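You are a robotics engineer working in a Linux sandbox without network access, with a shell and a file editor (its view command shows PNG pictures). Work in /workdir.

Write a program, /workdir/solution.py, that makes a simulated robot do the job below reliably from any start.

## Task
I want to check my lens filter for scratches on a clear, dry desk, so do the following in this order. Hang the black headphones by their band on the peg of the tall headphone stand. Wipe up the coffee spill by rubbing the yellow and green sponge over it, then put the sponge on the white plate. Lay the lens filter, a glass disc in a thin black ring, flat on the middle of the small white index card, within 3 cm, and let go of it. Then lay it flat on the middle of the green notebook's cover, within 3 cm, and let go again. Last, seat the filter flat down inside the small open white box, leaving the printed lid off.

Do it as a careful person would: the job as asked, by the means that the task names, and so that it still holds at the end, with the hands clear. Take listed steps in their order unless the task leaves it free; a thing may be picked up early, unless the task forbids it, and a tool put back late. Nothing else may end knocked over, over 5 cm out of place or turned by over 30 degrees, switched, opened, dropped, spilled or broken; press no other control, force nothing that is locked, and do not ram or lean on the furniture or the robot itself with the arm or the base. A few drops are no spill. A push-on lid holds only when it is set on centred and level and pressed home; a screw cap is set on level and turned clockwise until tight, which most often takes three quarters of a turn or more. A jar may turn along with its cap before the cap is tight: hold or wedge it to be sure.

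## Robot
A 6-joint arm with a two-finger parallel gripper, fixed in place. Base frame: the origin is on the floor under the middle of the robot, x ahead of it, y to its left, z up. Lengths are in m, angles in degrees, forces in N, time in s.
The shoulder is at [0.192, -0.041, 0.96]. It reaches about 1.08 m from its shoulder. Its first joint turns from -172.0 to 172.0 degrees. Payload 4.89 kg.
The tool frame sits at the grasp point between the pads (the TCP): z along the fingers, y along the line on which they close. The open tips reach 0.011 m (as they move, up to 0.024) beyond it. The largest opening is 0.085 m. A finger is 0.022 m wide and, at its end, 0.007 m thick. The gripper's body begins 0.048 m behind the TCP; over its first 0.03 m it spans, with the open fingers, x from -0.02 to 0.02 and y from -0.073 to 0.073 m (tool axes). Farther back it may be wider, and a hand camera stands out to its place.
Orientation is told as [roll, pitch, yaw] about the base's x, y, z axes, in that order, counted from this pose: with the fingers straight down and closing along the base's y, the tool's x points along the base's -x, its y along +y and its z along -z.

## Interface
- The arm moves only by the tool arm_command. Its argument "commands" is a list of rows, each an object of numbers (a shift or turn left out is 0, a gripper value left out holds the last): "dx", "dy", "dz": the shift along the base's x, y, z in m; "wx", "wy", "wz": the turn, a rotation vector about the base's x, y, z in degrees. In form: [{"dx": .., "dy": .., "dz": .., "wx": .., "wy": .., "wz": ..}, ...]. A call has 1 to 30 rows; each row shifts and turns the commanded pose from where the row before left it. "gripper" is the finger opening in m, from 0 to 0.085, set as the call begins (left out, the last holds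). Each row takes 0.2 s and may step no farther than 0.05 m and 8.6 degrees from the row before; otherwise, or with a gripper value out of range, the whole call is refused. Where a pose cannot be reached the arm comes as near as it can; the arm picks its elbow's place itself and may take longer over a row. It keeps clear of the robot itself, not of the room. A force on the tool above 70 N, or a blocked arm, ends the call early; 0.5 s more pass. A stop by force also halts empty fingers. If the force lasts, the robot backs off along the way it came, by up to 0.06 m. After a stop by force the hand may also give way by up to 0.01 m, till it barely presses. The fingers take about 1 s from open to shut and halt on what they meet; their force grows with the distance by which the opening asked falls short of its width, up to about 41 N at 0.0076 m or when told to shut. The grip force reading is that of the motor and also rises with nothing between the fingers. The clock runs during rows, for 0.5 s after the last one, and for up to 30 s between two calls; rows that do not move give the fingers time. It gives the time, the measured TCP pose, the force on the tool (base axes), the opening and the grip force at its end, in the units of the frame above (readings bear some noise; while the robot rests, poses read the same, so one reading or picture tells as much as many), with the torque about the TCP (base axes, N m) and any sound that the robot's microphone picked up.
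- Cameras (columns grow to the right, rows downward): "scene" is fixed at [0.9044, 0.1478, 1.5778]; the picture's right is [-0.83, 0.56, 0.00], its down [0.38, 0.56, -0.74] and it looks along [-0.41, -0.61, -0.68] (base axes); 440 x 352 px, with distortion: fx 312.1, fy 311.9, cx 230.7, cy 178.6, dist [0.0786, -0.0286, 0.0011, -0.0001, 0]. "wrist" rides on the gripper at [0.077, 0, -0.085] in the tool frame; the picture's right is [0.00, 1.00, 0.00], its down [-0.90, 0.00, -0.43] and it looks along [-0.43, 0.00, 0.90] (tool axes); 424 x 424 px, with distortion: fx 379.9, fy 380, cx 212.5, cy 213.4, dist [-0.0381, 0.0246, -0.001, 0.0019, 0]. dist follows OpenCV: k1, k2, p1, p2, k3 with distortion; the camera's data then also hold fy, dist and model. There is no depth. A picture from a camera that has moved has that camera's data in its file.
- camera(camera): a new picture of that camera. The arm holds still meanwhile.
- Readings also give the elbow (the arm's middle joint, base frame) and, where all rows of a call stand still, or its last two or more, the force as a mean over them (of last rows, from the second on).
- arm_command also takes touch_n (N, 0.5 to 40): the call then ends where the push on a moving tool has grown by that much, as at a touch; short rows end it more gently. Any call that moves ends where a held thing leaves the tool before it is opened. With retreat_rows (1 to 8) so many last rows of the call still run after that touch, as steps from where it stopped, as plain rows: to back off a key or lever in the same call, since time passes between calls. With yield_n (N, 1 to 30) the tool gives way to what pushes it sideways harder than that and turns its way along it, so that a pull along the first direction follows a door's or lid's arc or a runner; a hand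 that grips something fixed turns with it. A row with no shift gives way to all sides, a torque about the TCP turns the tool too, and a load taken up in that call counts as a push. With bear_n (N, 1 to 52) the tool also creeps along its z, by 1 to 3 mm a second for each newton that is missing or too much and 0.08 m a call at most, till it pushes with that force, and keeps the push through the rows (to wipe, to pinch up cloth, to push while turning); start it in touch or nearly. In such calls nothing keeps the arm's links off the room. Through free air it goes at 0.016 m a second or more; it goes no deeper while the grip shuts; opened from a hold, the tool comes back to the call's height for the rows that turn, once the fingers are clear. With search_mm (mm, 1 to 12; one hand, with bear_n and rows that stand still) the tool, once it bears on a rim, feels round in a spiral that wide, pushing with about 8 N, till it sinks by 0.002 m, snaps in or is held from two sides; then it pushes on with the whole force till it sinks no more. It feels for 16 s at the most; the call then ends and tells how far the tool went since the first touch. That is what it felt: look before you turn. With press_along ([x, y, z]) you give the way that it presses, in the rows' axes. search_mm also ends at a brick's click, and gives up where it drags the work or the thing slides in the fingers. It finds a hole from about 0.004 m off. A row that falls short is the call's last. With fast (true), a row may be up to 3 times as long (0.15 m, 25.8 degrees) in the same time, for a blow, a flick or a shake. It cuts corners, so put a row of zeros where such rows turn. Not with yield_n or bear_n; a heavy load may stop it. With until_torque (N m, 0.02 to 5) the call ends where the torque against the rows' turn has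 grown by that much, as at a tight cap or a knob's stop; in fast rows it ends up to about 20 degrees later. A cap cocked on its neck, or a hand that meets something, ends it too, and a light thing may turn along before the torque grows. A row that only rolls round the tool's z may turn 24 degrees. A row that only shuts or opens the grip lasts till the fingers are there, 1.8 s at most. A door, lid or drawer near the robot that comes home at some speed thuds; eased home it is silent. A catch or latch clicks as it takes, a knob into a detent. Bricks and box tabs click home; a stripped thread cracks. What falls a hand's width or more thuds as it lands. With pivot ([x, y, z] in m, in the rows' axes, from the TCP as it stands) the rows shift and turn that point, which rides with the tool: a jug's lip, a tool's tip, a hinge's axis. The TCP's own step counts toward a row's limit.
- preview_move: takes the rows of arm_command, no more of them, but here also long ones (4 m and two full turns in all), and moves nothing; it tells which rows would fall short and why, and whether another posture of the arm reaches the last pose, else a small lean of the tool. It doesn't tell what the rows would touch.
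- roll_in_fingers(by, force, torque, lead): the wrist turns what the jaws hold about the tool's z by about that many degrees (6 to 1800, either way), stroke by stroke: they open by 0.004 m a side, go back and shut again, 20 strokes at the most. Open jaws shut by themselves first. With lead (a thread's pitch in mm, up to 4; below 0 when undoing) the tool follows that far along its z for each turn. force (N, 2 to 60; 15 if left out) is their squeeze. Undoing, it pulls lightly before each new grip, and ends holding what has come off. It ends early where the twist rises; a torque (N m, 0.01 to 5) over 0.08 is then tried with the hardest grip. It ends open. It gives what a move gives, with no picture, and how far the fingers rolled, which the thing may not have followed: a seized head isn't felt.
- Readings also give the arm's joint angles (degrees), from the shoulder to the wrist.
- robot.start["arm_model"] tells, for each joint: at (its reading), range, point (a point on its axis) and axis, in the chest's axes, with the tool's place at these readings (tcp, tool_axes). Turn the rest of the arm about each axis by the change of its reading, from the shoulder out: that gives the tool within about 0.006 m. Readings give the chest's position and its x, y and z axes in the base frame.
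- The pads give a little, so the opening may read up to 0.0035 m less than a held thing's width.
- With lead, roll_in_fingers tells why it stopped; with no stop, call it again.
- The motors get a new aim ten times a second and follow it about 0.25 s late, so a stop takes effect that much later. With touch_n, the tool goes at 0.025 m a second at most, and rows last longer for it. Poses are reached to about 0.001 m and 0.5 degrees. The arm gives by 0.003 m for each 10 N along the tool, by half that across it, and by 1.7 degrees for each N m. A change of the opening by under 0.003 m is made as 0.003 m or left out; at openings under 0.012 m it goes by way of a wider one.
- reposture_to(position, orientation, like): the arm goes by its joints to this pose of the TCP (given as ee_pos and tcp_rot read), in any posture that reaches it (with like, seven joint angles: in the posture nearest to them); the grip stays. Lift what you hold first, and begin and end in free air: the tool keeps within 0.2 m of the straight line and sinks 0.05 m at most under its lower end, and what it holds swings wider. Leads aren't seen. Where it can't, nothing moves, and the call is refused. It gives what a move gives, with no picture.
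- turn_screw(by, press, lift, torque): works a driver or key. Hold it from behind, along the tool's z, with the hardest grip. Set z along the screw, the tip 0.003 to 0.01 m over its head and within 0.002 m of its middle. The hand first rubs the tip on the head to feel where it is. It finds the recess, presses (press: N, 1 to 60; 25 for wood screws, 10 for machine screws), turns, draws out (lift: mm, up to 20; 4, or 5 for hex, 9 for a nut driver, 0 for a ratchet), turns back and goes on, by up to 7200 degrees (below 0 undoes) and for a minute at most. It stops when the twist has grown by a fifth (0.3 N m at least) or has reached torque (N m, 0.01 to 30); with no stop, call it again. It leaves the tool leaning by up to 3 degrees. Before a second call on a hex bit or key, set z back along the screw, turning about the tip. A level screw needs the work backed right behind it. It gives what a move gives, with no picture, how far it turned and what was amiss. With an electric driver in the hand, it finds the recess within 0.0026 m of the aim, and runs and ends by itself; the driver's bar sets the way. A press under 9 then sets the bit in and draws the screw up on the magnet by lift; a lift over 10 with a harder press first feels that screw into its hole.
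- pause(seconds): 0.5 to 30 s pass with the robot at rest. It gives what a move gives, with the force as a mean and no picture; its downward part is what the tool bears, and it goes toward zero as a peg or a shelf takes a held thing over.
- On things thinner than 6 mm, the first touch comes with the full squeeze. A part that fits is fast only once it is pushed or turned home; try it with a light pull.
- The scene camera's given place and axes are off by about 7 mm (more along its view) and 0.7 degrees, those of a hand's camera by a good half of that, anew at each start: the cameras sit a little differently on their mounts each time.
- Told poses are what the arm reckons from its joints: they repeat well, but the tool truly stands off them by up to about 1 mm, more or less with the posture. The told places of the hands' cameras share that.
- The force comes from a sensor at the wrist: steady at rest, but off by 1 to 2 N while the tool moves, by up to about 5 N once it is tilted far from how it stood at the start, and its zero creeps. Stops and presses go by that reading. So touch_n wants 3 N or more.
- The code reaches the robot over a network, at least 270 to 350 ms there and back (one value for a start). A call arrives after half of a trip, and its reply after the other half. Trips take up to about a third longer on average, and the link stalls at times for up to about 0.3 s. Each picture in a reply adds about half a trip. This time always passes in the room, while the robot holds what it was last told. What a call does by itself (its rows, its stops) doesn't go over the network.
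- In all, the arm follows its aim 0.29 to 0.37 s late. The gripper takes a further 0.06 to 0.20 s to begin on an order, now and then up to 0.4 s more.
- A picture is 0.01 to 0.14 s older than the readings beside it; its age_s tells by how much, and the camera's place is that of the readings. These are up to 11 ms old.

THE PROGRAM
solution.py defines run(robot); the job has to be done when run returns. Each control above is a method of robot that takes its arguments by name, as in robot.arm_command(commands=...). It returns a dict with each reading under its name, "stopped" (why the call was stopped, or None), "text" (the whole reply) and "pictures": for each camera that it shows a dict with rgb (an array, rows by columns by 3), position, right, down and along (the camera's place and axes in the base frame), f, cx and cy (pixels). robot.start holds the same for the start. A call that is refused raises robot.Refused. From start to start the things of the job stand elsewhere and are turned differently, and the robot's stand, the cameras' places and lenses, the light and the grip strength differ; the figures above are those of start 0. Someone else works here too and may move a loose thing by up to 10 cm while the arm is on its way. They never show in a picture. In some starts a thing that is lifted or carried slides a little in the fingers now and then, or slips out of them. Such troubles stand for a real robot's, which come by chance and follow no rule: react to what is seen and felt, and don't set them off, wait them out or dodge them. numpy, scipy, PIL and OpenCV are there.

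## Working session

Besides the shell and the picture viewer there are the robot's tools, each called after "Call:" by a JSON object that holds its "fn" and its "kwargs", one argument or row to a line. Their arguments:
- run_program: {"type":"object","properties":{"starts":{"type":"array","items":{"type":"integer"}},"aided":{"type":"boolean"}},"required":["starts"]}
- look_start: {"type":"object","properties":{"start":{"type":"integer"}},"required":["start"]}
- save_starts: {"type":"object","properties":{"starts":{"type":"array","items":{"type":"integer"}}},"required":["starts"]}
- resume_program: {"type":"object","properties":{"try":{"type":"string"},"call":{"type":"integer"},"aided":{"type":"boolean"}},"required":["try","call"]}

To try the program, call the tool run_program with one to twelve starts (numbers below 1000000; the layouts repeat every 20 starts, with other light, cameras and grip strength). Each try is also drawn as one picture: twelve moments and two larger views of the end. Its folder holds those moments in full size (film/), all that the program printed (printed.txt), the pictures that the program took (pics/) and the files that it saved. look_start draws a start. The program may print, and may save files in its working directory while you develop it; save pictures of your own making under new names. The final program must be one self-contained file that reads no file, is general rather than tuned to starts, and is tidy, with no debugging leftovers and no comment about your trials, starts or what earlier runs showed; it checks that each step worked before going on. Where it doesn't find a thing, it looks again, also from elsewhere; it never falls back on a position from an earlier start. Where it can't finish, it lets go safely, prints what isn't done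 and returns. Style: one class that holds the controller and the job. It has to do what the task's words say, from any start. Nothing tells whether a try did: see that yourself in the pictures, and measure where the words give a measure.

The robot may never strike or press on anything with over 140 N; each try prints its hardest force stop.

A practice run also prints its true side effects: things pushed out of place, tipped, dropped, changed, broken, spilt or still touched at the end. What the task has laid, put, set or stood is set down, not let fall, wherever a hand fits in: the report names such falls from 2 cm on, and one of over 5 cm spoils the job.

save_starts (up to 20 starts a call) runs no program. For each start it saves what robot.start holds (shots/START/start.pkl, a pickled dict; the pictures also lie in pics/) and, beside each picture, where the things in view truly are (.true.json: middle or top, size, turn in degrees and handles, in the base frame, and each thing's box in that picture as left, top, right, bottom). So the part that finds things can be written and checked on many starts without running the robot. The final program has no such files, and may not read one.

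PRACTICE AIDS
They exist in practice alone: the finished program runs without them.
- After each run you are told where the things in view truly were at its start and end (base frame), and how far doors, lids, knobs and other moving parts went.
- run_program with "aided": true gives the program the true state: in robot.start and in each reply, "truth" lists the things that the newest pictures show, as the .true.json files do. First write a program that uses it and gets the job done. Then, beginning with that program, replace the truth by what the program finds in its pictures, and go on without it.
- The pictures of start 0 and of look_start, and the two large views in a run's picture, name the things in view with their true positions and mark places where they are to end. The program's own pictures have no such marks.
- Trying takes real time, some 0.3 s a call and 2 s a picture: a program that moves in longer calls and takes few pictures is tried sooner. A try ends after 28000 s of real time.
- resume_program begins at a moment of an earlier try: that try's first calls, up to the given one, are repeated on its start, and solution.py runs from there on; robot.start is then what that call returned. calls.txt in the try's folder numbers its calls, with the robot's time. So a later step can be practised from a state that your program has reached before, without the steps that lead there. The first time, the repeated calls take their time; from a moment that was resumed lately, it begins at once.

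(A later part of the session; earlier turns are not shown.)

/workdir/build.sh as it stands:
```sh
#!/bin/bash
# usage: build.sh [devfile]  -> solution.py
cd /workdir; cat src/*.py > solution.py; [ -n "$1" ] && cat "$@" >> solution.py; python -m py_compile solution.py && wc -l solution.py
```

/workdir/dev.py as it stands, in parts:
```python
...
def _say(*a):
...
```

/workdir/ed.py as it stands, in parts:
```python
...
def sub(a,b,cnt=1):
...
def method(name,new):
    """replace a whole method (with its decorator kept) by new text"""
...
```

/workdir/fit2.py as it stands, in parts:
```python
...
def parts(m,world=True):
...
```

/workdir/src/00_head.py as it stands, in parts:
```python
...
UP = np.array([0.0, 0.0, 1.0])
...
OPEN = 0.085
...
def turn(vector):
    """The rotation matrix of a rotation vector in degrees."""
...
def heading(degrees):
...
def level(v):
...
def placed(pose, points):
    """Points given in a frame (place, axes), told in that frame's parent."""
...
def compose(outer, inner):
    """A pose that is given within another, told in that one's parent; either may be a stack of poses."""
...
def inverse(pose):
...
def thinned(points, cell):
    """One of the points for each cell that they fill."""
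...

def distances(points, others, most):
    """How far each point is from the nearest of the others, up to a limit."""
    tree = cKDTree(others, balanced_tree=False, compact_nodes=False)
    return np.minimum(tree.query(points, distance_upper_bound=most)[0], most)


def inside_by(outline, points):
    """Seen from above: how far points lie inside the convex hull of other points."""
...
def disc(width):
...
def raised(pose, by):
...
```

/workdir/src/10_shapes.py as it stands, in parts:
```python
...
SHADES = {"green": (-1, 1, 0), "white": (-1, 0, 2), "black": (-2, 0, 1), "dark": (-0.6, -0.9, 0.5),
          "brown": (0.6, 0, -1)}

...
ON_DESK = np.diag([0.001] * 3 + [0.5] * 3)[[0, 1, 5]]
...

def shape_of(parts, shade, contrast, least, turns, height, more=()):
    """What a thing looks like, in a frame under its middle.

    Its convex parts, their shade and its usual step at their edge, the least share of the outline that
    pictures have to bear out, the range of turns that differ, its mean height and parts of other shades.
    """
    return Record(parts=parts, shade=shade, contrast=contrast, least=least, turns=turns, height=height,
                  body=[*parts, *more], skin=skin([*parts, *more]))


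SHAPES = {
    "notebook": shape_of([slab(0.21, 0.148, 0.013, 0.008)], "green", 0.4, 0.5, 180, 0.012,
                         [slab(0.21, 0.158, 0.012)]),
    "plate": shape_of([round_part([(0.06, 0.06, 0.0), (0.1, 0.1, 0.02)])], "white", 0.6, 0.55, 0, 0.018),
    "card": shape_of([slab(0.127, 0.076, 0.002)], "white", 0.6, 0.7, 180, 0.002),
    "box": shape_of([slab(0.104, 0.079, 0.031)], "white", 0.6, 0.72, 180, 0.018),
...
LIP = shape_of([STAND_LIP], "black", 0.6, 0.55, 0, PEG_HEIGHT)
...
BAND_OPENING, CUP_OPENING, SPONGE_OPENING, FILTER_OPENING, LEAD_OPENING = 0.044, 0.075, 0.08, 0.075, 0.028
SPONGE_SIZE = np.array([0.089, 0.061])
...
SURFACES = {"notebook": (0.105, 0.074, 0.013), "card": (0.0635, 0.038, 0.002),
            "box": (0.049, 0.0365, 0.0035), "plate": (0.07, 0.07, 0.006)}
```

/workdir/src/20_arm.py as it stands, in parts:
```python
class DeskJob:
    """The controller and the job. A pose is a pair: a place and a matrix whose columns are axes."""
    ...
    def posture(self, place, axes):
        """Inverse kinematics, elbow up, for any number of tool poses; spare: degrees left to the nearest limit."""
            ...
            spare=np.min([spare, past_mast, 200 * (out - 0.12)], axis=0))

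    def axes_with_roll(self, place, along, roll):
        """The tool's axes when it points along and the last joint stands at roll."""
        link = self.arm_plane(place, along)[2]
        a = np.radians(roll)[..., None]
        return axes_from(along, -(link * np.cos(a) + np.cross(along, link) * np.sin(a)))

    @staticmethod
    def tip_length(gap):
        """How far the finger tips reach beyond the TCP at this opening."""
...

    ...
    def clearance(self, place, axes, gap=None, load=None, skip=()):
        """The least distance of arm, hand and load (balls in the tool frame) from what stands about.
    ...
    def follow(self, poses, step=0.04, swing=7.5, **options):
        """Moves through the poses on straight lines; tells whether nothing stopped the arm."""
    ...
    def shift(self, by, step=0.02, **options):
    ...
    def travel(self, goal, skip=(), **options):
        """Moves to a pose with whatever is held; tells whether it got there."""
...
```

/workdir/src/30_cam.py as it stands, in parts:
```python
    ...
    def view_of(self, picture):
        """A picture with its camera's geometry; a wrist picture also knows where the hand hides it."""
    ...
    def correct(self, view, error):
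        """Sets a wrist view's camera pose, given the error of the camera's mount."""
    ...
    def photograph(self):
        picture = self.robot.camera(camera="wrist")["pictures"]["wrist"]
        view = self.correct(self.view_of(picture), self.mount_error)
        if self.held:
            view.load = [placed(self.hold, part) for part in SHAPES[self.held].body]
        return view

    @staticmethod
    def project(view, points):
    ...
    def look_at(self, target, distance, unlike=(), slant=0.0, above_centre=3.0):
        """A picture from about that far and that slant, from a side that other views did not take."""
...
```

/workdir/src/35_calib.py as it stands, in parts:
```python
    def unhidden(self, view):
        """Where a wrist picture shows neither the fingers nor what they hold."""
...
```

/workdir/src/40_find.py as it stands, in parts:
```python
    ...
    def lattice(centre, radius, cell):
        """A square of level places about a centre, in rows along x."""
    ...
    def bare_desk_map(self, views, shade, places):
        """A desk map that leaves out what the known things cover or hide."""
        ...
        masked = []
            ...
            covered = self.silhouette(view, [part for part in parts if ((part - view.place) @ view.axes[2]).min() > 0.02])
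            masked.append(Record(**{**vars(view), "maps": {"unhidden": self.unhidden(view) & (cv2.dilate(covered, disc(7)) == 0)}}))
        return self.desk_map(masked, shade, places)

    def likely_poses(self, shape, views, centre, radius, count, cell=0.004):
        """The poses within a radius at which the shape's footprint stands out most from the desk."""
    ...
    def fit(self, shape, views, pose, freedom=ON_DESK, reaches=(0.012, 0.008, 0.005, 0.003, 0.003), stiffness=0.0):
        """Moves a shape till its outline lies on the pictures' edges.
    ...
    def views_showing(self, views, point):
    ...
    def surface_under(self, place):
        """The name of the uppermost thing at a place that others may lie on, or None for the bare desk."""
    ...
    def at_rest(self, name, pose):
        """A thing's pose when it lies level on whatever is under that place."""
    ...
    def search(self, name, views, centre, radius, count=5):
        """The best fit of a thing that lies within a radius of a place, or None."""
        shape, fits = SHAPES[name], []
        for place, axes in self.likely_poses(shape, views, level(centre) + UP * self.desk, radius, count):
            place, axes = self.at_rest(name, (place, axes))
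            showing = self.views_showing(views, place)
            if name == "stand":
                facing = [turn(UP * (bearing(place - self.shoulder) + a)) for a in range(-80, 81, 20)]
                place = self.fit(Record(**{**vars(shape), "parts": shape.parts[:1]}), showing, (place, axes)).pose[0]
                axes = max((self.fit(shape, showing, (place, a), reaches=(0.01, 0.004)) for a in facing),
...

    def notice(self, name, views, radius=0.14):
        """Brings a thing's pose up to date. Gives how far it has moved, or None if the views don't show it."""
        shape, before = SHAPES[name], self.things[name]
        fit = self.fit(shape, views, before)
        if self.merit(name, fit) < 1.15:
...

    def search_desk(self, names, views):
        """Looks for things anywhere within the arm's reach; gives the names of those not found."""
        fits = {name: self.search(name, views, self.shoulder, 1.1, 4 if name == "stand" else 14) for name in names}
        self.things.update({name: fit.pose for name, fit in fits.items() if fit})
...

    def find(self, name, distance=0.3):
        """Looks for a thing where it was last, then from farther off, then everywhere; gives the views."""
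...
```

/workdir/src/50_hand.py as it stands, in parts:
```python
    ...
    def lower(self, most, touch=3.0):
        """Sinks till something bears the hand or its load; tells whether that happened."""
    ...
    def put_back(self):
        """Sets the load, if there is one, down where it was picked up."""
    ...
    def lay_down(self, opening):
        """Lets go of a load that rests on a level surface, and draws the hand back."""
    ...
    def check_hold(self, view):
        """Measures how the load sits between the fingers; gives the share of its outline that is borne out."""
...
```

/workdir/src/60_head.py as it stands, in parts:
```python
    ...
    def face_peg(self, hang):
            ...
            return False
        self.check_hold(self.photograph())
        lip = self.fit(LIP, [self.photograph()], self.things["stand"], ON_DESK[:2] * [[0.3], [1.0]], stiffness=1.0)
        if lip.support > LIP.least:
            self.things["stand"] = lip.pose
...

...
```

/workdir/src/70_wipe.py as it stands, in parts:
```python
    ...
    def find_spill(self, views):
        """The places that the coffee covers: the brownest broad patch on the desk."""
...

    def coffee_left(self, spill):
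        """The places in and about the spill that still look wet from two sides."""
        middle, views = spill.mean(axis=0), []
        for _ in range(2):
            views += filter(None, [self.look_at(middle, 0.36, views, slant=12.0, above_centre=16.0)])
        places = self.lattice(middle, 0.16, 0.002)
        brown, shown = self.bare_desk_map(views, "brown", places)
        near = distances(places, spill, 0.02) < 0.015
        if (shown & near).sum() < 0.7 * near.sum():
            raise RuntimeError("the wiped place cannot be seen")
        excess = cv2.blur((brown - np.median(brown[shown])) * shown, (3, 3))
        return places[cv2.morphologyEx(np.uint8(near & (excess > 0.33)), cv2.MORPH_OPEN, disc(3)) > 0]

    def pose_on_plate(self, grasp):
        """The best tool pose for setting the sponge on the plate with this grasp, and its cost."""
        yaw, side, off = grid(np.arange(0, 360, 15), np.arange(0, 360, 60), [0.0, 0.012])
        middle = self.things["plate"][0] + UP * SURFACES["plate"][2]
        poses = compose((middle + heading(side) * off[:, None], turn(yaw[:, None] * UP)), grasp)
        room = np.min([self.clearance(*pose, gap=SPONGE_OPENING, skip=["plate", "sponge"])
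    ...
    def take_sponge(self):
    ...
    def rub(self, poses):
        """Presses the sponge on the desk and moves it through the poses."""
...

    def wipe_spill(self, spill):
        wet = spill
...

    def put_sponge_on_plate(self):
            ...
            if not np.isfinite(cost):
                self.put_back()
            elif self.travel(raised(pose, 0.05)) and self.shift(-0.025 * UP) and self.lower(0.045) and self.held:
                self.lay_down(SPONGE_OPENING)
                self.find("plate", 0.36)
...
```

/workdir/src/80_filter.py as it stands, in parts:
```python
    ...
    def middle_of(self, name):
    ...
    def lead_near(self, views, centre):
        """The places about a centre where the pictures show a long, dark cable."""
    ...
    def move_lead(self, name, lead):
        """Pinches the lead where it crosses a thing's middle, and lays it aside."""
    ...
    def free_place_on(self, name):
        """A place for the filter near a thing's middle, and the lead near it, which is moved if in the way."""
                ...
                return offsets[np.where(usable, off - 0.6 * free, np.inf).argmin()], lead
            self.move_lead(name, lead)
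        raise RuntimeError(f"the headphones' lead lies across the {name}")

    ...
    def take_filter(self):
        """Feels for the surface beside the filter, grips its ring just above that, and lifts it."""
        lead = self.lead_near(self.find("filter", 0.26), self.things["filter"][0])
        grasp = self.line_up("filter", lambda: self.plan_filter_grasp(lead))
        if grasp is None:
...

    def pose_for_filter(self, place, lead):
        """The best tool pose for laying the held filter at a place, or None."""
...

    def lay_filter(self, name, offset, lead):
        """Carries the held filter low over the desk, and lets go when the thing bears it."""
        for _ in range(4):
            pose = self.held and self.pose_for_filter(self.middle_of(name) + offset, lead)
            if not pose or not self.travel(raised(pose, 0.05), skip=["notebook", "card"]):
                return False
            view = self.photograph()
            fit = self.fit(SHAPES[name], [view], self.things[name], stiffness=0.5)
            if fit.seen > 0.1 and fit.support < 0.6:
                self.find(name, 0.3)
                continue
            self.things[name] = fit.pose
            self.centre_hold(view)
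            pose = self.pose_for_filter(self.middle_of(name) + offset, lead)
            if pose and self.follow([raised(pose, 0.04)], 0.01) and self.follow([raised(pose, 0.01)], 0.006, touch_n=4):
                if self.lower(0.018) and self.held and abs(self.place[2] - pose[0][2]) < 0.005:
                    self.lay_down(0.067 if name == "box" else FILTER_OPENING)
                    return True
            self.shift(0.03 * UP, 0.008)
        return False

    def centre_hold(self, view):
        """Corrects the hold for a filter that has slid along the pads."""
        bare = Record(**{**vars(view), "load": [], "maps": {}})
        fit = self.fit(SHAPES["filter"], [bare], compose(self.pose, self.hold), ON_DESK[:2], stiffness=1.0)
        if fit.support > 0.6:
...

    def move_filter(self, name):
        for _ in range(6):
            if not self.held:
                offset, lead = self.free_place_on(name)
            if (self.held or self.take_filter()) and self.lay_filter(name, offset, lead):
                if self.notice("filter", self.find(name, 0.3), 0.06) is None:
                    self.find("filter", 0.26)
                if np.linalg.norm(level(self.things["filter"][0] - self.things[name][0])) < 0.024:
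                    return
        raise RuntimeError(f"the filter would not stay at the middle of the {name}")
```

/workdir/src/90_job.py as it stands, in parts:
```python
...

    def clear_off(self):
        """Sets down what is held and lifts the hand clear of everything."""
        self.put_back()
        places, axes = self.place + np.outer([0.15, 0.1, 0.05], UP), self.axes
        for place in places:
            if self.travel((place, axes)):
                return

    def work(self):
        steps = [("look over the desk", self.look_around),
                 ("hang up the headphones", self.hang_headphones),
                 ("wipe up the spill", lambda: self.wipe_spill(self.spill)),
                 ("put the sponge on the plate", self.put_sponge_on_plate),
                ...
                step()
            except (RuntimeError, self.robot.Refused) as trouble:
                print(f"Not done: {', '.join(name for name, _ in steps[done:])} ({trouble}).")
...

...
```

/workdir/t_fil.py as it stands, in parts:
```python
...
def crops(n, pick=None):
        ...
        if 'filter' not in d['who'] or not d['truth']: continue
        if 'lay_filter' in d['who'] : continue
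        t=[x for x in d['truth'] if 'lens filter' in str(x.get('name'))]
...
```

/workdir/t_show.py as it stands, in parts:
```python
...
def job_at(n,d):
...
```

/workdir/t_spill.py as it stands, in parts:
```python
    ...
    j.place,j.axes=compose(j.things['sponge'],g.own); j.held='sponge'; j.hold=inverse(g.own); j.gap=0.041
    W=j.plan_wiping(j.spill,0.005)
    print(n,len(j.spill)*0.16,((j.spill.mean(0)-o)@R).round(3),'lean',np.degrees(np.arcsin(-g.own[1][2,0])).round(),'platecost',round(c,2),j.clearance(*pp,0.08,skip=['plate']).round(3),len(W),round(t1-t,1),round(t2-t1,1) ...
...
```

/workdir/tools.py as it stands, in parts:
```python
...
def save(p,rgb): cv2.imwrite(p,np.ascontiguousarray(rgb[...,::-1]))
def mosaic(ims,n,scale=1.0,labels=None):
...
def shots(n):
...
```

View /workdir/tmp/a.png

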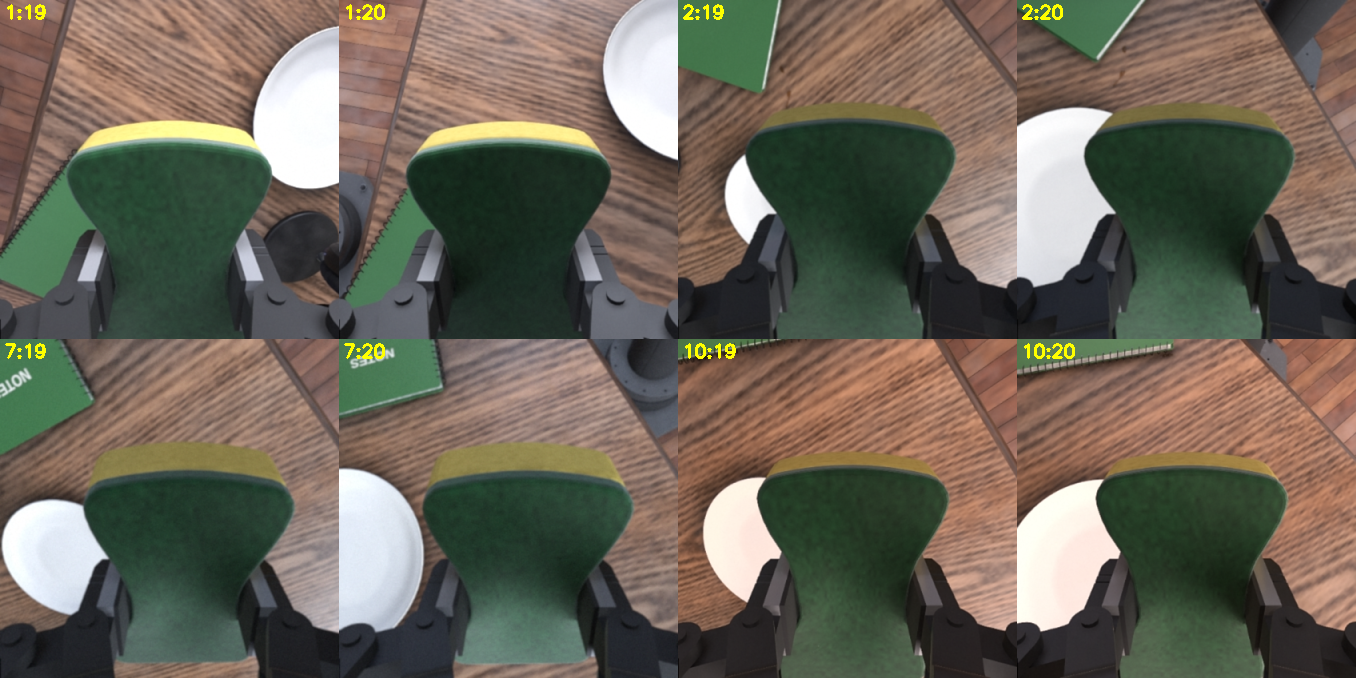

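```bash
cd /workdir; cat > t_left.py <<'E'
import sys; from tools import *; import solution as S; from t_show import job_at
ims=[];L=[]
for a in sys.argv[1:]:
    n=int(a); D=shots(n); ks=[k for k,d in enumerate(D) if 'coffee_left' in d['who']]
    pre=[d['view'] for d in D if 'take_stock' in d['who']]
    k0=max(k for k,d in enumerate(D) if 'take_stock' in d['who'])+1
    j=job_at(n,D[k0])
    for v in pre: j.correct(v,j.mount_error); v.maps={}
    spill=j.find_spill(pre)
    for i in range(0,len(ks)-1,2):
        j=job_at(n,D[ks[i+1]]); views=[D[k]['view'] for k in ks[i:i+2]]
        places=j.lattice(spill.mean(0),0.13,0.001)
        def orth(v): 
            px=np.float32(j.project(v,places)); return cv2.remap(v.rgb,px,None,cv2.INTER_CUBIC)
        brown,shown=j.bare_desk_map(views,'brown',places)
        ex=cv2.blur((brown-np.median(brown[shown]))*shown,(5,5))
        e=np.uint8(np.clip(ex/0.5*255,0,255)); e=cv2.applyColorMap(e,cv2.COLORMAP_JET)[...,::-1].copy(); e[~shown]=0
        near=S.distances(places,spill,.02)<.004
        c=cv2.findContours(np.uint8(near),cv2.RETR_EXTERNAL,cv2.CHAIN_APPROX_NONE)[0]
        cv2.drawContours(e,c,-1,(255,255,255),1)
        print(n,i,'max',round(float(ex[near].max()),2),'n>.2',(ex[near]>.2).sum(),'n>.3',(ex[near]>.3).sum(),'shown',round(shown[near].mean(),2))
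        ims+=[orth(views[0]),orth(views[1]),e]; L+=[f'{n}:{ks[i]}','','']
save('tmp/a.png',mosaic(ims,6,0.85,L))
E
python t_left.py 1 2 7 10
```

```text
1 0 max 0.13 n>.2 0 n>.3 0 shown 0.84
2 0 max 0.25 n>.2 131 n>.3 0 shown 0.81
7 0 max 0.34 n>.2 687 n>.3 64 shown 0.79
10 0 max 0.28 n>.2 261 n>.3 0 shown 0.83
```

View /workdir/tmp/a.png

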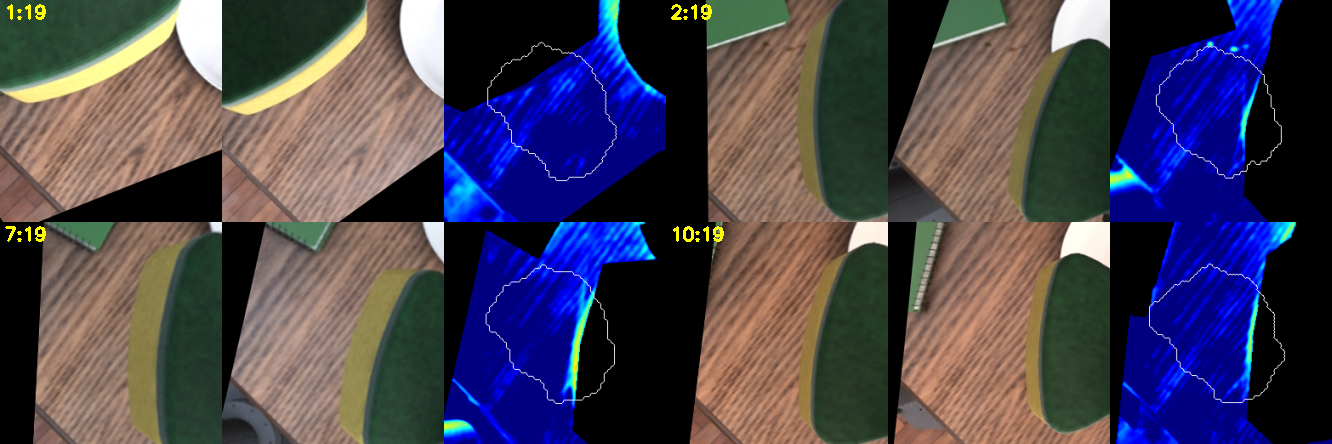

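```bash
cd /workdir; cat > t_before.py <<'E'
import sys; from tools import *; import solution as S; from t_show import job_at
ims=[];L=[]
for a in sys.argv[1:]:
    n=int(a); D=shots(n)
    pre=[d['view'] for d in D if 'take_stock' in d['who']]
    k0=max(k for k,d in enumerate(D) if 'take_stock' in d['who'])+1
    j=job_at(n,D[k0])
    for v in pre: j.correct(v,j.mount_error); v.maps={}
    spill=j.find_spill(pre); places=j.lattice(spill.mean(0),0.13,0.0008)
    def best(vs):
        vs=j.views_showing(vs,spill.mean(0)); v=min(vs,key=lambda v:np.linalg.norm(j.project(v,spill.mean(0))-212)+1000*np.linalg.norm(v.place-spill.mean(0)))
        return cv2.remap(v.rgb,np.float32(j.project(v,places)),None,cv2.INTER_CUBIC)
    a=best(pre); near=S.distances(places,spill,.02)<.003
    cv2.drawContours(a,cv2.findContours(np.uint8(near),cv2.RETR_EXTERNAL,cv2.CHAIN_APPROX_NONE)[0],-1,(255,255,255),1)
    post=[d['view'] for d in D if 'filter' in d['who'] or 'put_sponge' in d['who']]
    ims+=[a]; L+=[str(n)]
    try: ims+=[best(post)]
    except ValueError: ims+=[a*0]
    L+=['after']
save('tmp/a.png',mosaic(ims,4,1.0,L))
E
python t_before.py 1 2 7 10
```

```text
(no output)
```

View /workdir/tmp/a.png

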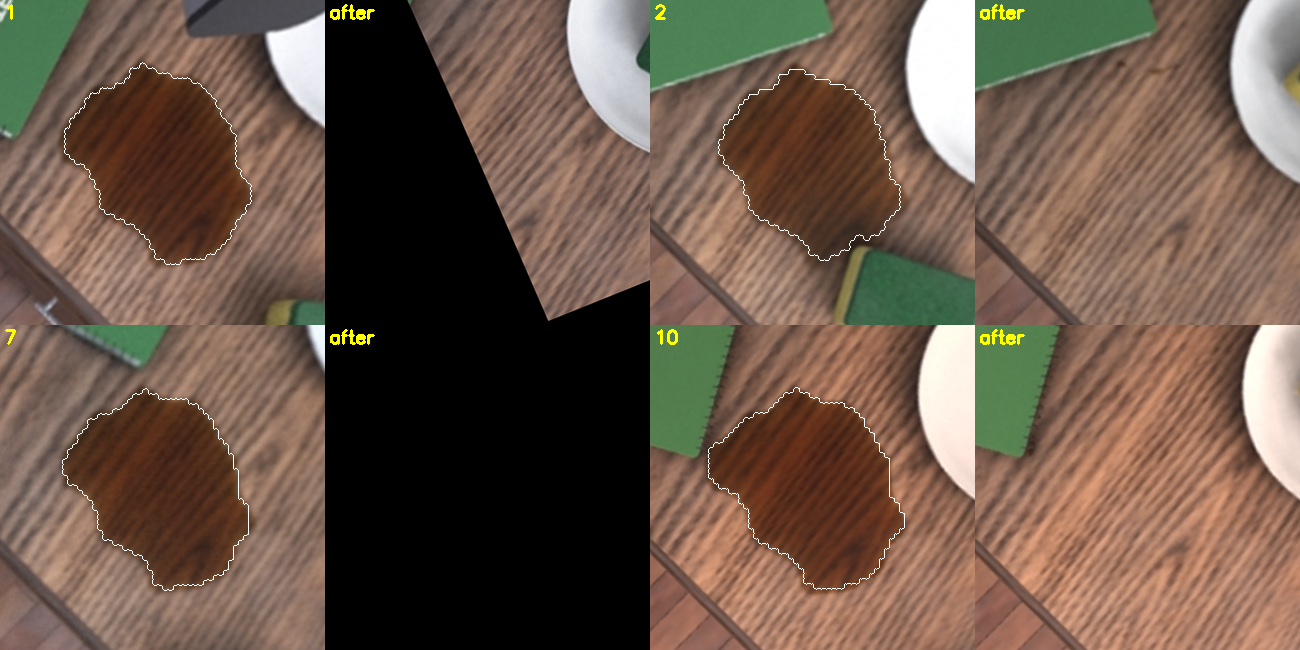

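```bash
cd /workdir; grep -h "PIC.*free_place" runs/014_start7/log.txt; python t_show.py -p 1:24,25,30,45 7:24,25,26,27 2:24 10:24 2:28 10:28
```

```text
PIC 24 look_at<find<free_place_on<move_filter
PIC 25 look_at<find<free_place_on<move_filter
```

View /workdir/tmp/a.png

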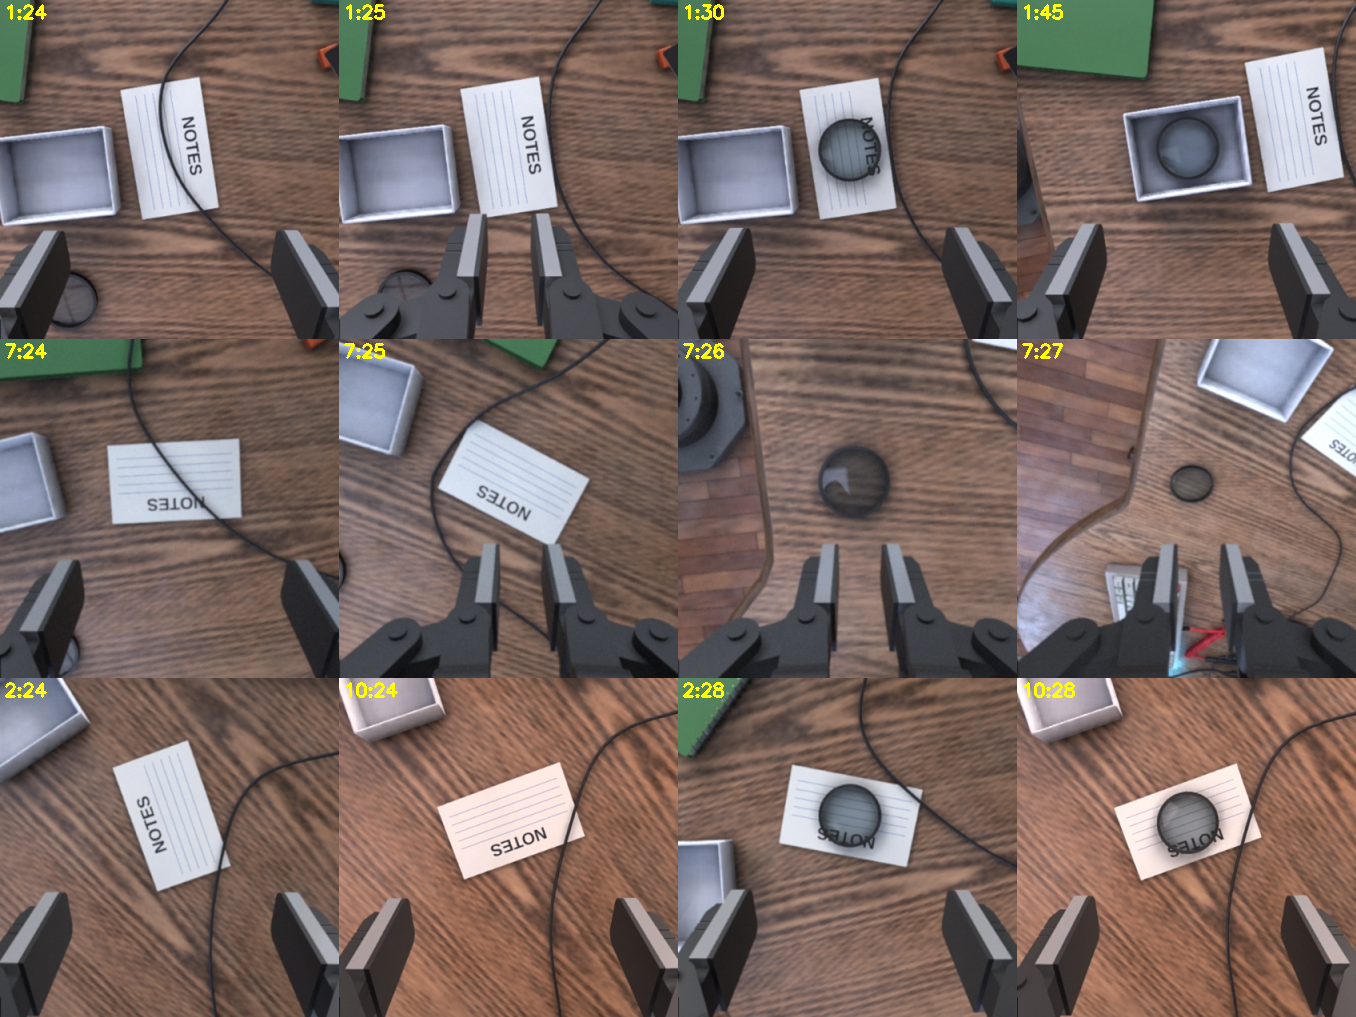

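```bash
cd /workdir; python - <<'E'
from ed import *
sub('''            "box": (0.049, 0.0365, 0.0035), "plate": (0.07, 0.07, 0.006)}
''','''            "box": (0.049, 0.0365, 0.0035), "plate": (0.07, 0.07, 0.006)}

# The step in shade at the filter's ring, by what lies under it.
RING_CONTRAST = {None: 0.33, "notebook": 0.28, "card": 0.5, "box": 0.2, "plate": 0.5}
''')
sub('''def shape_of(parts''','''def changed(record, **changes):
    return Record(**{**vars(record), **changes})


def shape_of(parts''')
sub('''Record(**{**vars(view), "maps": {"unhidden": self.unhidden(view) & (cv2.dilate(covered, disc(7)) == 0)}})''',
    '''changed(view, maps={"unhidden": self.unhidden(view) & (cv2.dilate(covered, disc(7)) == 0)})''')
sub('''Record(**{**vars(shape), "parts": shape.parts[:1]})''','''changed(shape, parts=shape.parts[:1])''')
sub('''        bare = Record(**{**vars(view), "load": [], "maps": {}})
        centre, axes''','''        bare = changed(view, load=[], maps={})
        centre, axes''')
sub('''        bare = Record(**{**vars(view), "load": [], "maps": {}})
''','''        bare = changed(view, load=[], maps={})
''')
sub('''    @staticmethod
    def merit(''','''    def shape_at(self, name, place):
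        """What a thing looks like when it lies at that place."""
        if name == "filter":
            return changed(SHAPES[name], contrast=RING_CONTRAST[self.surface_under(place)])
        return SHAPES[name]

    @staticmethod
    def merit(''')
sub('''        shape, fits = SHAPES[name], []
        for place, axes in self.likely_poses(shape, views, level(centre) + UP * self.desk, radius, count):
            place, axes = self.at_rest(name, (place, axes))
            showing = self.views_showing(views, place)
''','''        fits = []
        for place, axes in self.likely_poses(SHAPES[name], views, level(centre) + UP * self.desk, radius, count):
            place, axes = self.at_rest(name, (place, axes))
            shape, showing = self.shape_at(name, place), self.views_showing(views, place)
''')
sub('''        shape, before = SHAPES[name], self.things[name]
''','''        before = self.things[name]
        shape = self.shape_at(name, before[0])
''')
E
./build.sh; cat cache.py t_find.py fake.py
```

```text
1454 solution.py
import pickle,sys
from t_cal import *
def cached(n):
    import os
    f=f'/workdir/tmp/cal{n}.pkl'
    j,views,d=job(n)
    if not os.path.exists(f):
        j.calibrate(views); pickle.dump((j.mount_error,j.desk,j.clutter),open(f,'wb'))
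    j.mount_error,j.desk,j.clutter=pickle.load(open(f,'rb'))
    for v in views: j.correct(v,j.mount_error); v.maps.clear()
    return j,views,d
TN={'notebook':'notebook','sponge':'sponge','plate':'side plate','card':'index card','box':'lens box','stand':'headphone stand','headphones':'headphones','filter':'lens filter'}
def true_xy(n,name):
    t=load(n%20)[1][TN[name]]; p=np.array(t.get('centre',t.get('top')))[:2]
    if name=='headphones':
        a=t['yaw']; R=rz(a)[:2,:2]; return p+R@[0.017,0.013],a+38
    if name=='sponge':
        c=np.array(t['corners']); e=max([c[1]-c[0],c[2]-c[1]],key=np.linalg.norm); return p,np.degrees(np.arctan2(e[1],e[0]))
    return p,t['yaw']+(90 if name in('notebook','stand') else 0)
from cache import *
np.set_printoptions(linewidth=200,suppress=True)
for n in map(int,sys.argv[1:]):
    j,views,d=cached(n); t=time.time()
    miss=j.search_desk(list(S.SHAPES),views)
    out=f'{n}'
    for name in j.things:
        pose=j.things[name]; p,yaw=true_xy(n,name); sh=S.SHAPES[name]; T=360 if name=='stand' else sh.turns
        f=j.fit(sh,j.views_showing(views,pose[0]),pose)
        e=np.linalg.norm(pose[0][:2]-p)*1000; dy=(S.bearing(pose[1][:,0])-yaw+T/2)%max(T,1)-T/2
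        out+=f' |{name[:4]} {e:4.1f} {dy:3.0f} {f.support:.2f}'
    print(out,miss,round(time.time()-t,1),flush=True)
import numpy as np
from tools import *
R0=np.diag([-1.,1,-1])
class Fake:
    """kinematic stand-in for the robot, for checking paths offline"""
    class Refused(Exception): pass
    def __init__(s,n):
        s.start=load(n%20)[0]; s.p=np.array(s.start['ee_pos']); s.R=Rot.from_euler('xyz',s.start['tcp_rot'],degrees=True).as_matrix()@R0; s.gap=0.085; s.t=0; s.trace=[]
    def reply(s): return dict(stopped=None,time=s.t,ee_pos=list(s.p),tcp_rot=list(Rot.from_matrix(s.R@R0.T).as_euler('xyz',degrees=True)),finger_gap=s.gap,contact_force=[0,0,0],gripper_force=0,pictures=s.start['pictures'],text='')
    def arm_command(s,commands,gripper=None,**k):
        assert len(commands)<=30
        if gripper is not None: s.gap=gripper
        for c in commands:
            d=np.array([c.get(k,0) for k in('dx','dy','dz')]);w=np.array([c.get(k,0) for k in('wx','wy','wz')])
            assert np.linalg.norm(d)<=0.05 and np.linalg.norm(w)<=8.6,(d,w)
            s.p=s.p+d; s.R=Rot.from_rotvec(w,degrees=True).as_matrix()@s.R; s.t+=0.2; s.trace.append((s.p,s.R))
        s.t+=1; return s.reply()
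    def camera(s,camera): return s.reply()
def room():
    x=np.linspace(0.217,1.03,60); y=np.polyval(np.polyfit([0.217,0.606,1.03],[-0.044,0.068,0.06],2),x)
    mon=np.array([[a,b,z] for a,b in zip(x,y) for z in np.linspace(0.9,1.265,25)])
    mic=np.array([0.717,-0.54,1.157])+np.linspace(0,1,10)[:,None]*[0.15,0.1,0.03]
    stand=np.vstack([np.c_[np.zeros(20),np.full(20,0.044),np.linspace(0.76,1.03,20)],np.c_[np.zeros(10),np.linspace(-0.04,0.05,10),np.full(10,1.025)]])
    return dict(mon=(mon,0.0),mic=(mic,0.035),stand=(stand,0.015))
def margins(j,trace,n):
    o,D=deskframe(n); P=np.array([t[0] for t in trace]);R=np.array([t[1] for t in trace]); out={}; keep=j.clutter
    for k,(pts,r) in room().items():
        j.obstacle_points=lambda skip=(),pts=pts:pts@D.T+o; d=j.desk; j.desk=0; out[k]=round(float(j.clearance(P,R).min()-r),3); j.desk=d
    del j.obstacle_points
    return out
```

```bash
cd /workdir; cat > t_fp.py <<'E'
from cache import *
from t_show import job_at
for n in map(int,sys.argv[1:]):
    D=shots(n); pre=[d['view'] for d in D if 'survey' in d['who'] and 'take_stock' in d['who']][:9]
    k0=max(k for k,d in enumerate(D) if 'take_stock' in d['who'])+1
    j=job_at(n,D[k0]); j.held=None
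    for v in pre: j.correct(v,j.mount_error); v.maps={}
    p=j.things['filter'][0]; out=[]
    for place,axes in j.likely_poses(S.SHAPES['filter'],pre,S.level(j.shoulder)+S.UP*j.desk,1.1,14):
        pose=j.at_rest('filter',(place,axes)); sh=j.views_showing(pre,pose[0])
        f=j.fit(j.shape_at('filter',pose[0]),sh,pose)
        out.append((np.linalg.norm(f.pose[0]-p)<0.01,round(j.merit('filter',f),2),len(sh),j.surface_under(pose[0])))
    near=[]
    for k,d in enumerate(D):
        if d['held'] or not d['truth'] or 'filter' not in d['who']: continue
        t=[x for x in d['truth'] if x['name']=='lens filter']
        if not t: continue
        j=job_at(n,d); v=d['view']; pose=j.at_rest('filter',(np.array(t[0]['centre'])+[.003,.003,0],np.eye(3)))
        if j.views_showing([v],pose[0]):
            f=j.fit(j.shape_at('filter',pose[0]),[v],pose)
            if f.seen>.9 and np.linalg.norm(v.place-pose[0])<.33: near.append(f'{str(j.surface_under(pose[0]))[0]}{j.merit("filter",f):.2f}')
    print(n,'true',[o[1:3] for o in out if o[0]],'rank',[i for i,o in enumerate(out) if o[0]],'false',sorted([o[1:] for o in out if not o[0]],key=lambda o:-o[0])[:2],' '.join(near))
E
python t_fp.py 1 2 7 10 0 3 8 9 14 15 16 18
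```

```text
1 true [(np.float32(1.17), 4)] rank [10] false [(np.float32(0.98), 2, None), (np.float32(0.79), 2, None)] N1.20 N1.35 c1.39 c1.40 c1.42 n1.25 n1.24 n1.25 n1.33 b1.37 b1.32
2 true [(np.float32(1.43), 4)] rank [1] false [(np.float32(0.71), 2, None), (np.float32(0.59), 3, None)] N1.30 N1.39 c1.38 c1.40 c1.40 n1.21 n1.20 n1.19 n1.26 n1.22 n1.25 b1.27 b1.26
7 true [(np.float32(1.38), 3)] rank [5] false [(np.float32(0.7), 1, None), (np.float32(0.64), 2, None)] N1.15 N1.30 N1.16 N1.26 N1.19 N1.29 N1.17 N1.25 N1.17 N1.26 N1.17 N1.28 N1.19
10 true [(np.float32(1.38), 3)] rank [11] false [(np.float32(1.01), 2, None), (np.float32(0.79), 1, None)] N1.29 N1.37 c1.37 c1.38 c1.42 n1.31 n1.29 n1.36 b1.24 b1.17
0 true [(np.float32(1.42), 3)] rank [1] false [(np.float32(0.84), 1, None), (np.float32(0.8), 1, None)] 
3 true [(np.float32(1.42), 3)] rank [2] false [(np.float32(0.79), 2, None), (np.float32(0.68), 2, None)] 
8 true [(np.float32(1.42), 3)] rank [4] false [(np.float32(0.65), 3, None), (np.float32(0.63), 3, None)] 
9 true [(np.float32(1.39), 4)] rank [5] false [(np.float32(0.77), 2, None), (np.float32(0.7), 1, None)] 
14 true [(np.float32(1.38), 3)] rank [1] false [(np.float32(0.66), 2, None), (np.float32(0.6), 3, None)] 
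15 true [(np.float32(1.42), 3)] rank [4] false [(np.float32(0.65), 3, None), (np.float32(0.61), 3, None)] 
16 true [(np.float32(1.3), 3)] rank [7] false [(np.float32(0.88), 1, None), (np.float32(0.69), 1, None)] 
18 true [(np.float32(1.36), 1)] rank [0] false [(np.float32(0.76), 1, None), (np.float32(0.73), 1, None)] 
```

```bash
cd /workdir; python - <<'E'
from ed import *
sub('''# The step in shade at the filter's ring, by what lies under it.
RING_CONTRAST = {None: 0.33, "notebook": 0.28, "card": 0.5, "box": 0.2, "plate": 0.5}
''','''# The shade in which the filter's ring stands out from what lies under it, and by what step.
RING_LOOKS = {None: ("black", 0.5), "notebook": ("not green", 0.45), "card": ("dark", 0.5), "box": ("dark", 0.18),
              "plate": ("dark", 0.5)}
''')
sub('''            return changed(SHAPES[name], contrast=RING_CONTRAST[self.surface_under(place)])
''','''            shade, contrast = RING_LOOKS[self.surface_under(place)]
            return changed(SHAPES[name], shade=shade, contrast=contrast)
''')
sub('''          "brown": (0.6, 0, -1)}''','''          "brown": (0.6, 0, -1), "not green": (0.5, -2, 0.5)}''')
sub('4 if name == "stand" else 14','4 if name == "stand" else 30')
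E
./build.sh; sed -i 's/1.1,14)/1.1,30)/; s/round(j.merit(.filter.,f),2)/round(float(j.merit("filter",f)),2)/' t_fp.py; python t_fp.py 1 2 7 10 0 3 8 9 14 15 16 18
```

```text
1456 solution.py
1 true [(1.22, 4)] rank [10] false [(0.95, 2, None), (0.72, 2, None)] N1.28 N1.26 c1.39 c1.40 c1.42 n1.36 n1.36 n1.37 n1.41 b1.38 b1.35
2 true [(1.42, 4)] rank [1] false [(0.67, 2, None), (0.65, 1, None)] N1.34 N1.40 c1.38 c1.40 c1.40 n1.34 n1.34 n1.34 n1.37 n1.34 n1.38 b1.28 b1.27
7 true [(1.36, 3)] rank [5] false [(0.83, 1, None), (0.61, 2, None)] N1.21 N1.26 N1.21 N1.25 N1.23 N1.26 N1.21 N1.25 N1.22 N1.25 N1.22 N1.25 N1.22
10 true [(1.37, 3)] rank [11] false [(0.7, 2, None), (0.68, 2, None)] N1.35 N1.38 c1.37 c1.38 c1.42 n1.40 n1.39 n1.43 b1.27 b1.20
0 true [(1.42, 3)] rank [1] false [(0.82, 1, None), (0.73, 1, None)] 
3 true [(1.42, 3)] rank [2] false [(0.78, 2, None), (0.61, 3, None)] 
8 true [(1.42, 3)] rank [4] false [(0.79, 1, None), (0.58, 3, None)] 
9 true [(1.39, 4)] rank [5] false [(0.6, 1, None), (0.58, 1, None)] 
14 true [(1.35, 3)] rank [1] false [(0.68, 2, None), (0.6, 1, None)] 
15 true [(1.42, 3)] rank [4] false [(0.64, 3, None), (0.58, 3, None)] 
16 true [(1.31, 3)] rank [7] false [(0.98, 1, None), (0.76, 2, None)] 
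18 true [(1.36, 1)] rank [0] false [(0.73, 1, None), (0.64, 1, None)] 
```

```bash
cd /workdir; python - <<'E'
from ed import *
sub('''        view = self.correct(self.view_of(picture), self.mount_error)
        if self.held:
            view.load = [placed(self.hold, part) for part in SHAPES[self.held].body]
        return view
''','''        return self.mask_load(self.correct(self.view_of(picture), self.mount_error))

    def mask_load(self, view):
        """Tells a view what the load hides; a squeezed sponge bulges."""
        if self.held:
            bulge = 1.15 if self.held == "sponge" else 1.0
            view.load, view.maps = [placed(self.hold, bulge * part) for part in SHAPES[self.held].body], {}
        return view
''')
sub('''        self.check_hold(self.photograph())
        lip = self.fit(LIP, [self.photograph()], self.things["stand"], ON_DESK[:2] * [[0.3], [1.0]], stiffness=1.0)
''','''        view = self.photograph()
        self.check_hold(view)
        lip = self.fit(LIP, [self.mask_load(view)], self.things["stand"], ON_DESK[:2] * [[0.3], [1.0]], stiffness=1.0)
''')
method('coffee_left','''
    def coffee_left(self, spill):
        """The places in and about the spill that still look wet."""
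        places = self.lattice(spill.mean(axis=0), 0.16, 0.002)
        near = distances(places, spill, 0.02) < 0.012
        views, unseen = [], near
        while len(views) < 4 and unseen.sum() > 0.04 * near.sum():
            view = self.look_at(places[unseen].mean(axis=0), 0.4, views, slant=12.0, above_centre=20.0)
            if view is None:
                break
            views.append(view)
            brown, shown = self.bare_desk_map(views, "brown", places)
            unseen = near & ~shown
        if unseen.sum() > 0.3 * near.sum():
            raise RuntimeError("the wiped place cannot be seen")
        excess = cv2.blur((brown - np.median(brown[shown])) * shown, (3, 3))
        return places[cv2.morphologyEx(np.uint8(near & (excess > 0.28)), cv2.MORPH_OPEN, disc(3)) > 0]
''')
method('plan_wiping','''
    def room_for_sponge(self, wet, places, cell):
        """The sponge's best turn for the wet places, where its middle may then go, and what it leaves out."""
        blocked = distances(places, level(np.vstack([self.clutter, self.shoulder])) + UP * self.desk, 0.02) < 0.012
        for name, pose in self.things.items():
            if name != "sponge":
                blocked |= inside_by(placed(pose, SHAPES[name].skin), places) > -0.004
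        spots = tuple(np.int32(np.round((wet - places[0, 0]) / cell))[:, [1, 0]].T)
        ways = []
        for yaw in np.arange(0.0, 360.0, 10.0):
            square = self.lattice(0 * UP, 0.056, cell) @ turn(UP * yaw)
            footprint = np.uint8(np.all(np.abs(square[..., :2]) < SPONGE_SIZE / 2, axis=-1))
            allowed = cv2.dilate(np.uint8(blocked), footprint) == 0
            missed = (cv2.dilate(np.uint8(allowed), footprint)[spots] == 0) & ~blocked[spots]
            nearest = places[allowed][cKDTree(places[allowed]).query(thinned(wet, 0.012))[1]]
            poses = compose((nearest, np.tile(turn(UP * yaw), (len(nearest), 1, 1))), inverse(self.hold))
            room = self.clearance(*poses, skip=["notebook", "plate", "card"]).min()
            swing = self.posture(*poses).joints[:, 5].mean() - self.posture(*self.pose).joints[5]
            if room > 0.008:
                ways.append(Record(cost=60 * missed.mean() + 30 * max(0.03 - room, 0) + abs(swing) / 500,
                                   axes=turn(UP * yaw), allowed=allowed, nearest=nearest, missed=wet[missed]))
        if not ways:
            raise RuntimeError("the sponge cannot be brought to the spill")
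        return min(ways, key=lambda way: way.cost)

    def plan_wiping(self, wet, cell=0.002):
        """Tool poses along loops, outward and in again, over the wet places; and the places left out."""
        places = self.lattice(wet.mean(axis=0), 0.24, cell)
        room = self.room_for_sponge(wet, places, cell)
        region = room.allowed & (inside_by(grown(room.nearest, 0.008), places) > 0)
        count, labels = cv2.connectedComponents(np.uint8(region))
        largest = np.uint8(labels == np.bincount(labels[region], minlength=count).argmax())
        depth = cv2.distanceTransform(largest, cv2.DIST_L2, 5) * cell
        way = []
        for inset in np.arange(0.0, depth.max(), 0.022):
            contours = cv2.findContours(np.uint8(depth > inset), cv2.RETR_EXTERNAL, cv2.CHAIN_APPROX_NONE)[0]
            loop = places[tuple(cv2.approxPolyDP(max(contours, key=len), 1.0, True)[:, 0, ::-1].T)]
            first = np.linalg.norm(loop - (way[-1] if way else self.place), axis=1).argmin()
            way += [*loop[first:], *loop[:first + 1]]
        return [compose((place, room.axes), inverse(self.hold)) for place in way[::-1] + way[1:]], room.missed
''')
method('wipe_spill','''
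    def wipe_spill(self):
        """Rubs over the spill and a margin round it, then over what was left out or still looks wet."""
        wet = thinned(grown(self.spill, 0.006), 0.004)
        for attempt in range(6):
            if not self.held:
                self.take_sponge()
                for name in ("plate", "notebook"):
                    self.find(name, 0.4)
            poses, missed = self.plan_wiping(wet)
            self.rub(poses)
            if attempt == 0 and len(missed) > 3:
                wet = missed
                continue
            wet = self.coffee_left(self.spill)
            if len(wet) < (10 if attempt < 3 else 50):
                return
        raise RuntimeError("some coffee is left")
''')
sub('''def distances(''','''def grown(points, by):
    """The points, each with a level ring of others round it."""
    return np.vstack([points] + [points + by * heading(side) for side in np.arange(0.0, 360.0, 45.0)])


def distances(''')
sub('lambda: self.wipe_spill(self.spill)','self.wipe_spill')
sub('''            self.move_lead(name, lead)
''','''            self.put_back()
            self.move_lead(name, lead)
''')
method('lay_filter','''
    def lay_filter(self, name, offset, lead):
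        """Carries the held filter low over the desk, and lets go when the thing bears it."""
        pose = self.pose_for_filter(self.middle_of(name) + offset, lead)
        if not pose or not self.travel(raised(pose, 0.05), skip=["notebook", "card"]):
            return False
        view = self.photograph()
        fit = self.fit(SHAPES[name], [view], self.things[name], stiffness=0.5)
        if fit.seen > 0.1 and fit.support < 0.6:
            return False
        self.things[name] = fit.pose
        self.centre_hold(view)
        pose = self.pose_for_filter(self.middle_of(name) + offset, lead)
        if pose and self.follow([raised(pose, 0.04)], 0.01) and self.follow([raised(pose, 0.01)], 0.006, touch_n=4):
            if self.lower(0.018) and self.held and abs(self.place[2] - pose[0][2]) < 0.005:
                self.lay_down(0.067 if name == "box" else FILTER_OPENING)
                return True
        self.shift(0.04 * UP, 0.008)
        return False
''')
method('move_filter','''
    def move_filter(self, name):
        for _ in range(7):
            offset, lead = self.free_place_on(name)
            if (self.held or self.take_filter()) and self.lay_filter(name, offset, lead):
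                if self.notice("filter", self.find(name, 0.3), 0.06) is None:
                    self.find("filter", 0.26)
                if np.linalg.norm(level(self.things["filter"][0] - self.things[name][0])) < 0.024:
                    return
        raise RuntimeError(f"the filter would not stay at the middle of the {name}")
''')
sub('''        lead = self.lead_near(self.find("filter", 0.26), self.things["filter"][0])
''','''        views = self.find("filter", 0.28)
        base = self.surface_under(self.things["filter"][0])
        if base and self.notice(base, views) is None:
            self.find(base)
        self.things["filter"] = self.at_rest("filter", self.things["filter"])
        lead = self.lead_near(views, self.things["filter"][0])
''')
sub('''                    self.find("filter", 0.26)''','''                    self.find("filter", 0.28)''')
method('clear_off','''
    def clear_off(self):
        """Sets down what is held and lifts the hand clear of everything."""
        self.put_back()
        if self.held:
            self.lower(self.place[2] - self.desk)
            self.lay_down(OPEN)
        any(self.travel(raised(self.pose, rise)) for rise in (0.15, 0.1, 0.05))
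''')
sub('''            except (RuntimeError, self.robot.Refused) as trouble:''','''            except Exception as trouble:''')
E
grep -n "blocked = distances" -r src; cat >> dev.py <<'E'
_cl = DeskJob.coffee_left
def _cl2(self, spill):
    w = _cl(self, spill); _say('  coffee_left', len(w), 'of', len(spill) * 4); return w
DeskJob.coffee_left = _cl2
_pw = DeskJob.plan_wiping
def _pw2(self, wet):
    r = _pw(self, wet); _say('  plan_wiping', len(wet), 'missed', len(r[1])); return r
DeskJob.plan_wiping = _pw2
_co = DeskJob.clear_off
def _co2(self): _say('TRACE', _tb.format_exc()); _co(self)
DeskJob.clear_off = _co2
E
./build.sh dev.py; cat t_spill.py
```

```text
src/70_wipe.py:71:        blocked = distances(places, level(np.vstack([self.clutter, self.shoulder])) + UP * self.desk, 0.02) < 0.012
1536 solution.py
from t_show import *
from solution import *
import time
ims=[];L=[];im2=[]
for n in (0,1,2,3,7,8,9,10,14,15,16,18):
    D=shots(n); d=D[14]; j=job_at(n,d); V=[j.correct(x['view'],d['err']) for x in D[:13]]; j.things=dict(D[13]['things']); j.held=None
    for v in V: v.maps={}
    t=time.time(); j.spill=j.find_spill(V); t1=time.time(); o,R=deskframe(n)
    j.things=dict(D[-1]['things']); g=j.plan_sponge_grasp(); pp,c=j.pose_on_plate(g.own); t2=time.time()
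    j.place,j.axes=compose(j.things['sponge'],g.own); j.held='sponge'; j.hold=inverse(g.own); j.gap=0.041
    W=j.plan_wiping(j.spill,0.005)
    print(n,len(j.spill)*0.16,((j.spill.mean(0)-o)@R).round(3),'lean',np.degrees(np.arcsin(-g.own[1][2,0])).round(),'platecost',round(c,2),j.clearance(*pp,0.08,skip=['plate']).round(3),len(W),round(t1-t,1),round(t2-t1,1),round(time.time()-t2,1))
    im=np.zeros((330,330,3),np.uint8); px=lambda P:np.int32((((P-o)@R)[...,:2]-[-0.42,0.08])*[600,-600])
    for x in px(j.spill): cv2.circle(im,tuple(map(int,x)),1,(150,80,0),-1)
    for x in px(j.obstacle_points()): cv2.circle(im,tuple(map(int,x)),1,(80,120,255),-1)
    cv2.polylines(im,[px(np.array([w[0] for w in W]))],False,(255,255,255))
    for w in W[len(W)//2-12:len(W)//2:3]: cv2.polylines(im,[cv2.convexHull(px(placed(compose(w,j.hold),SHAPES['sponge'].parts[0])))],True,(0,200,0))
    ims.append(im); L.append(n)
    v=D[-2]['view']; j.held=None; lead=j.lead_near([v],j.middle_of('card')); im=v.rgb.copy()
    for x in j.project(v,lead): im[int(round(x[1]))%424,int(round(x[0]))%424]=(255,0,255)
    c=j.project(v,j.middle_of('card')); im2.append(cv2.getRectSubPix(im,(220,220),tuple(c)))
save('tmp/a.png',mosaic(ims,4,1,L)); save('tmp/b.png',mosaic(im2,6,1,L))
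```

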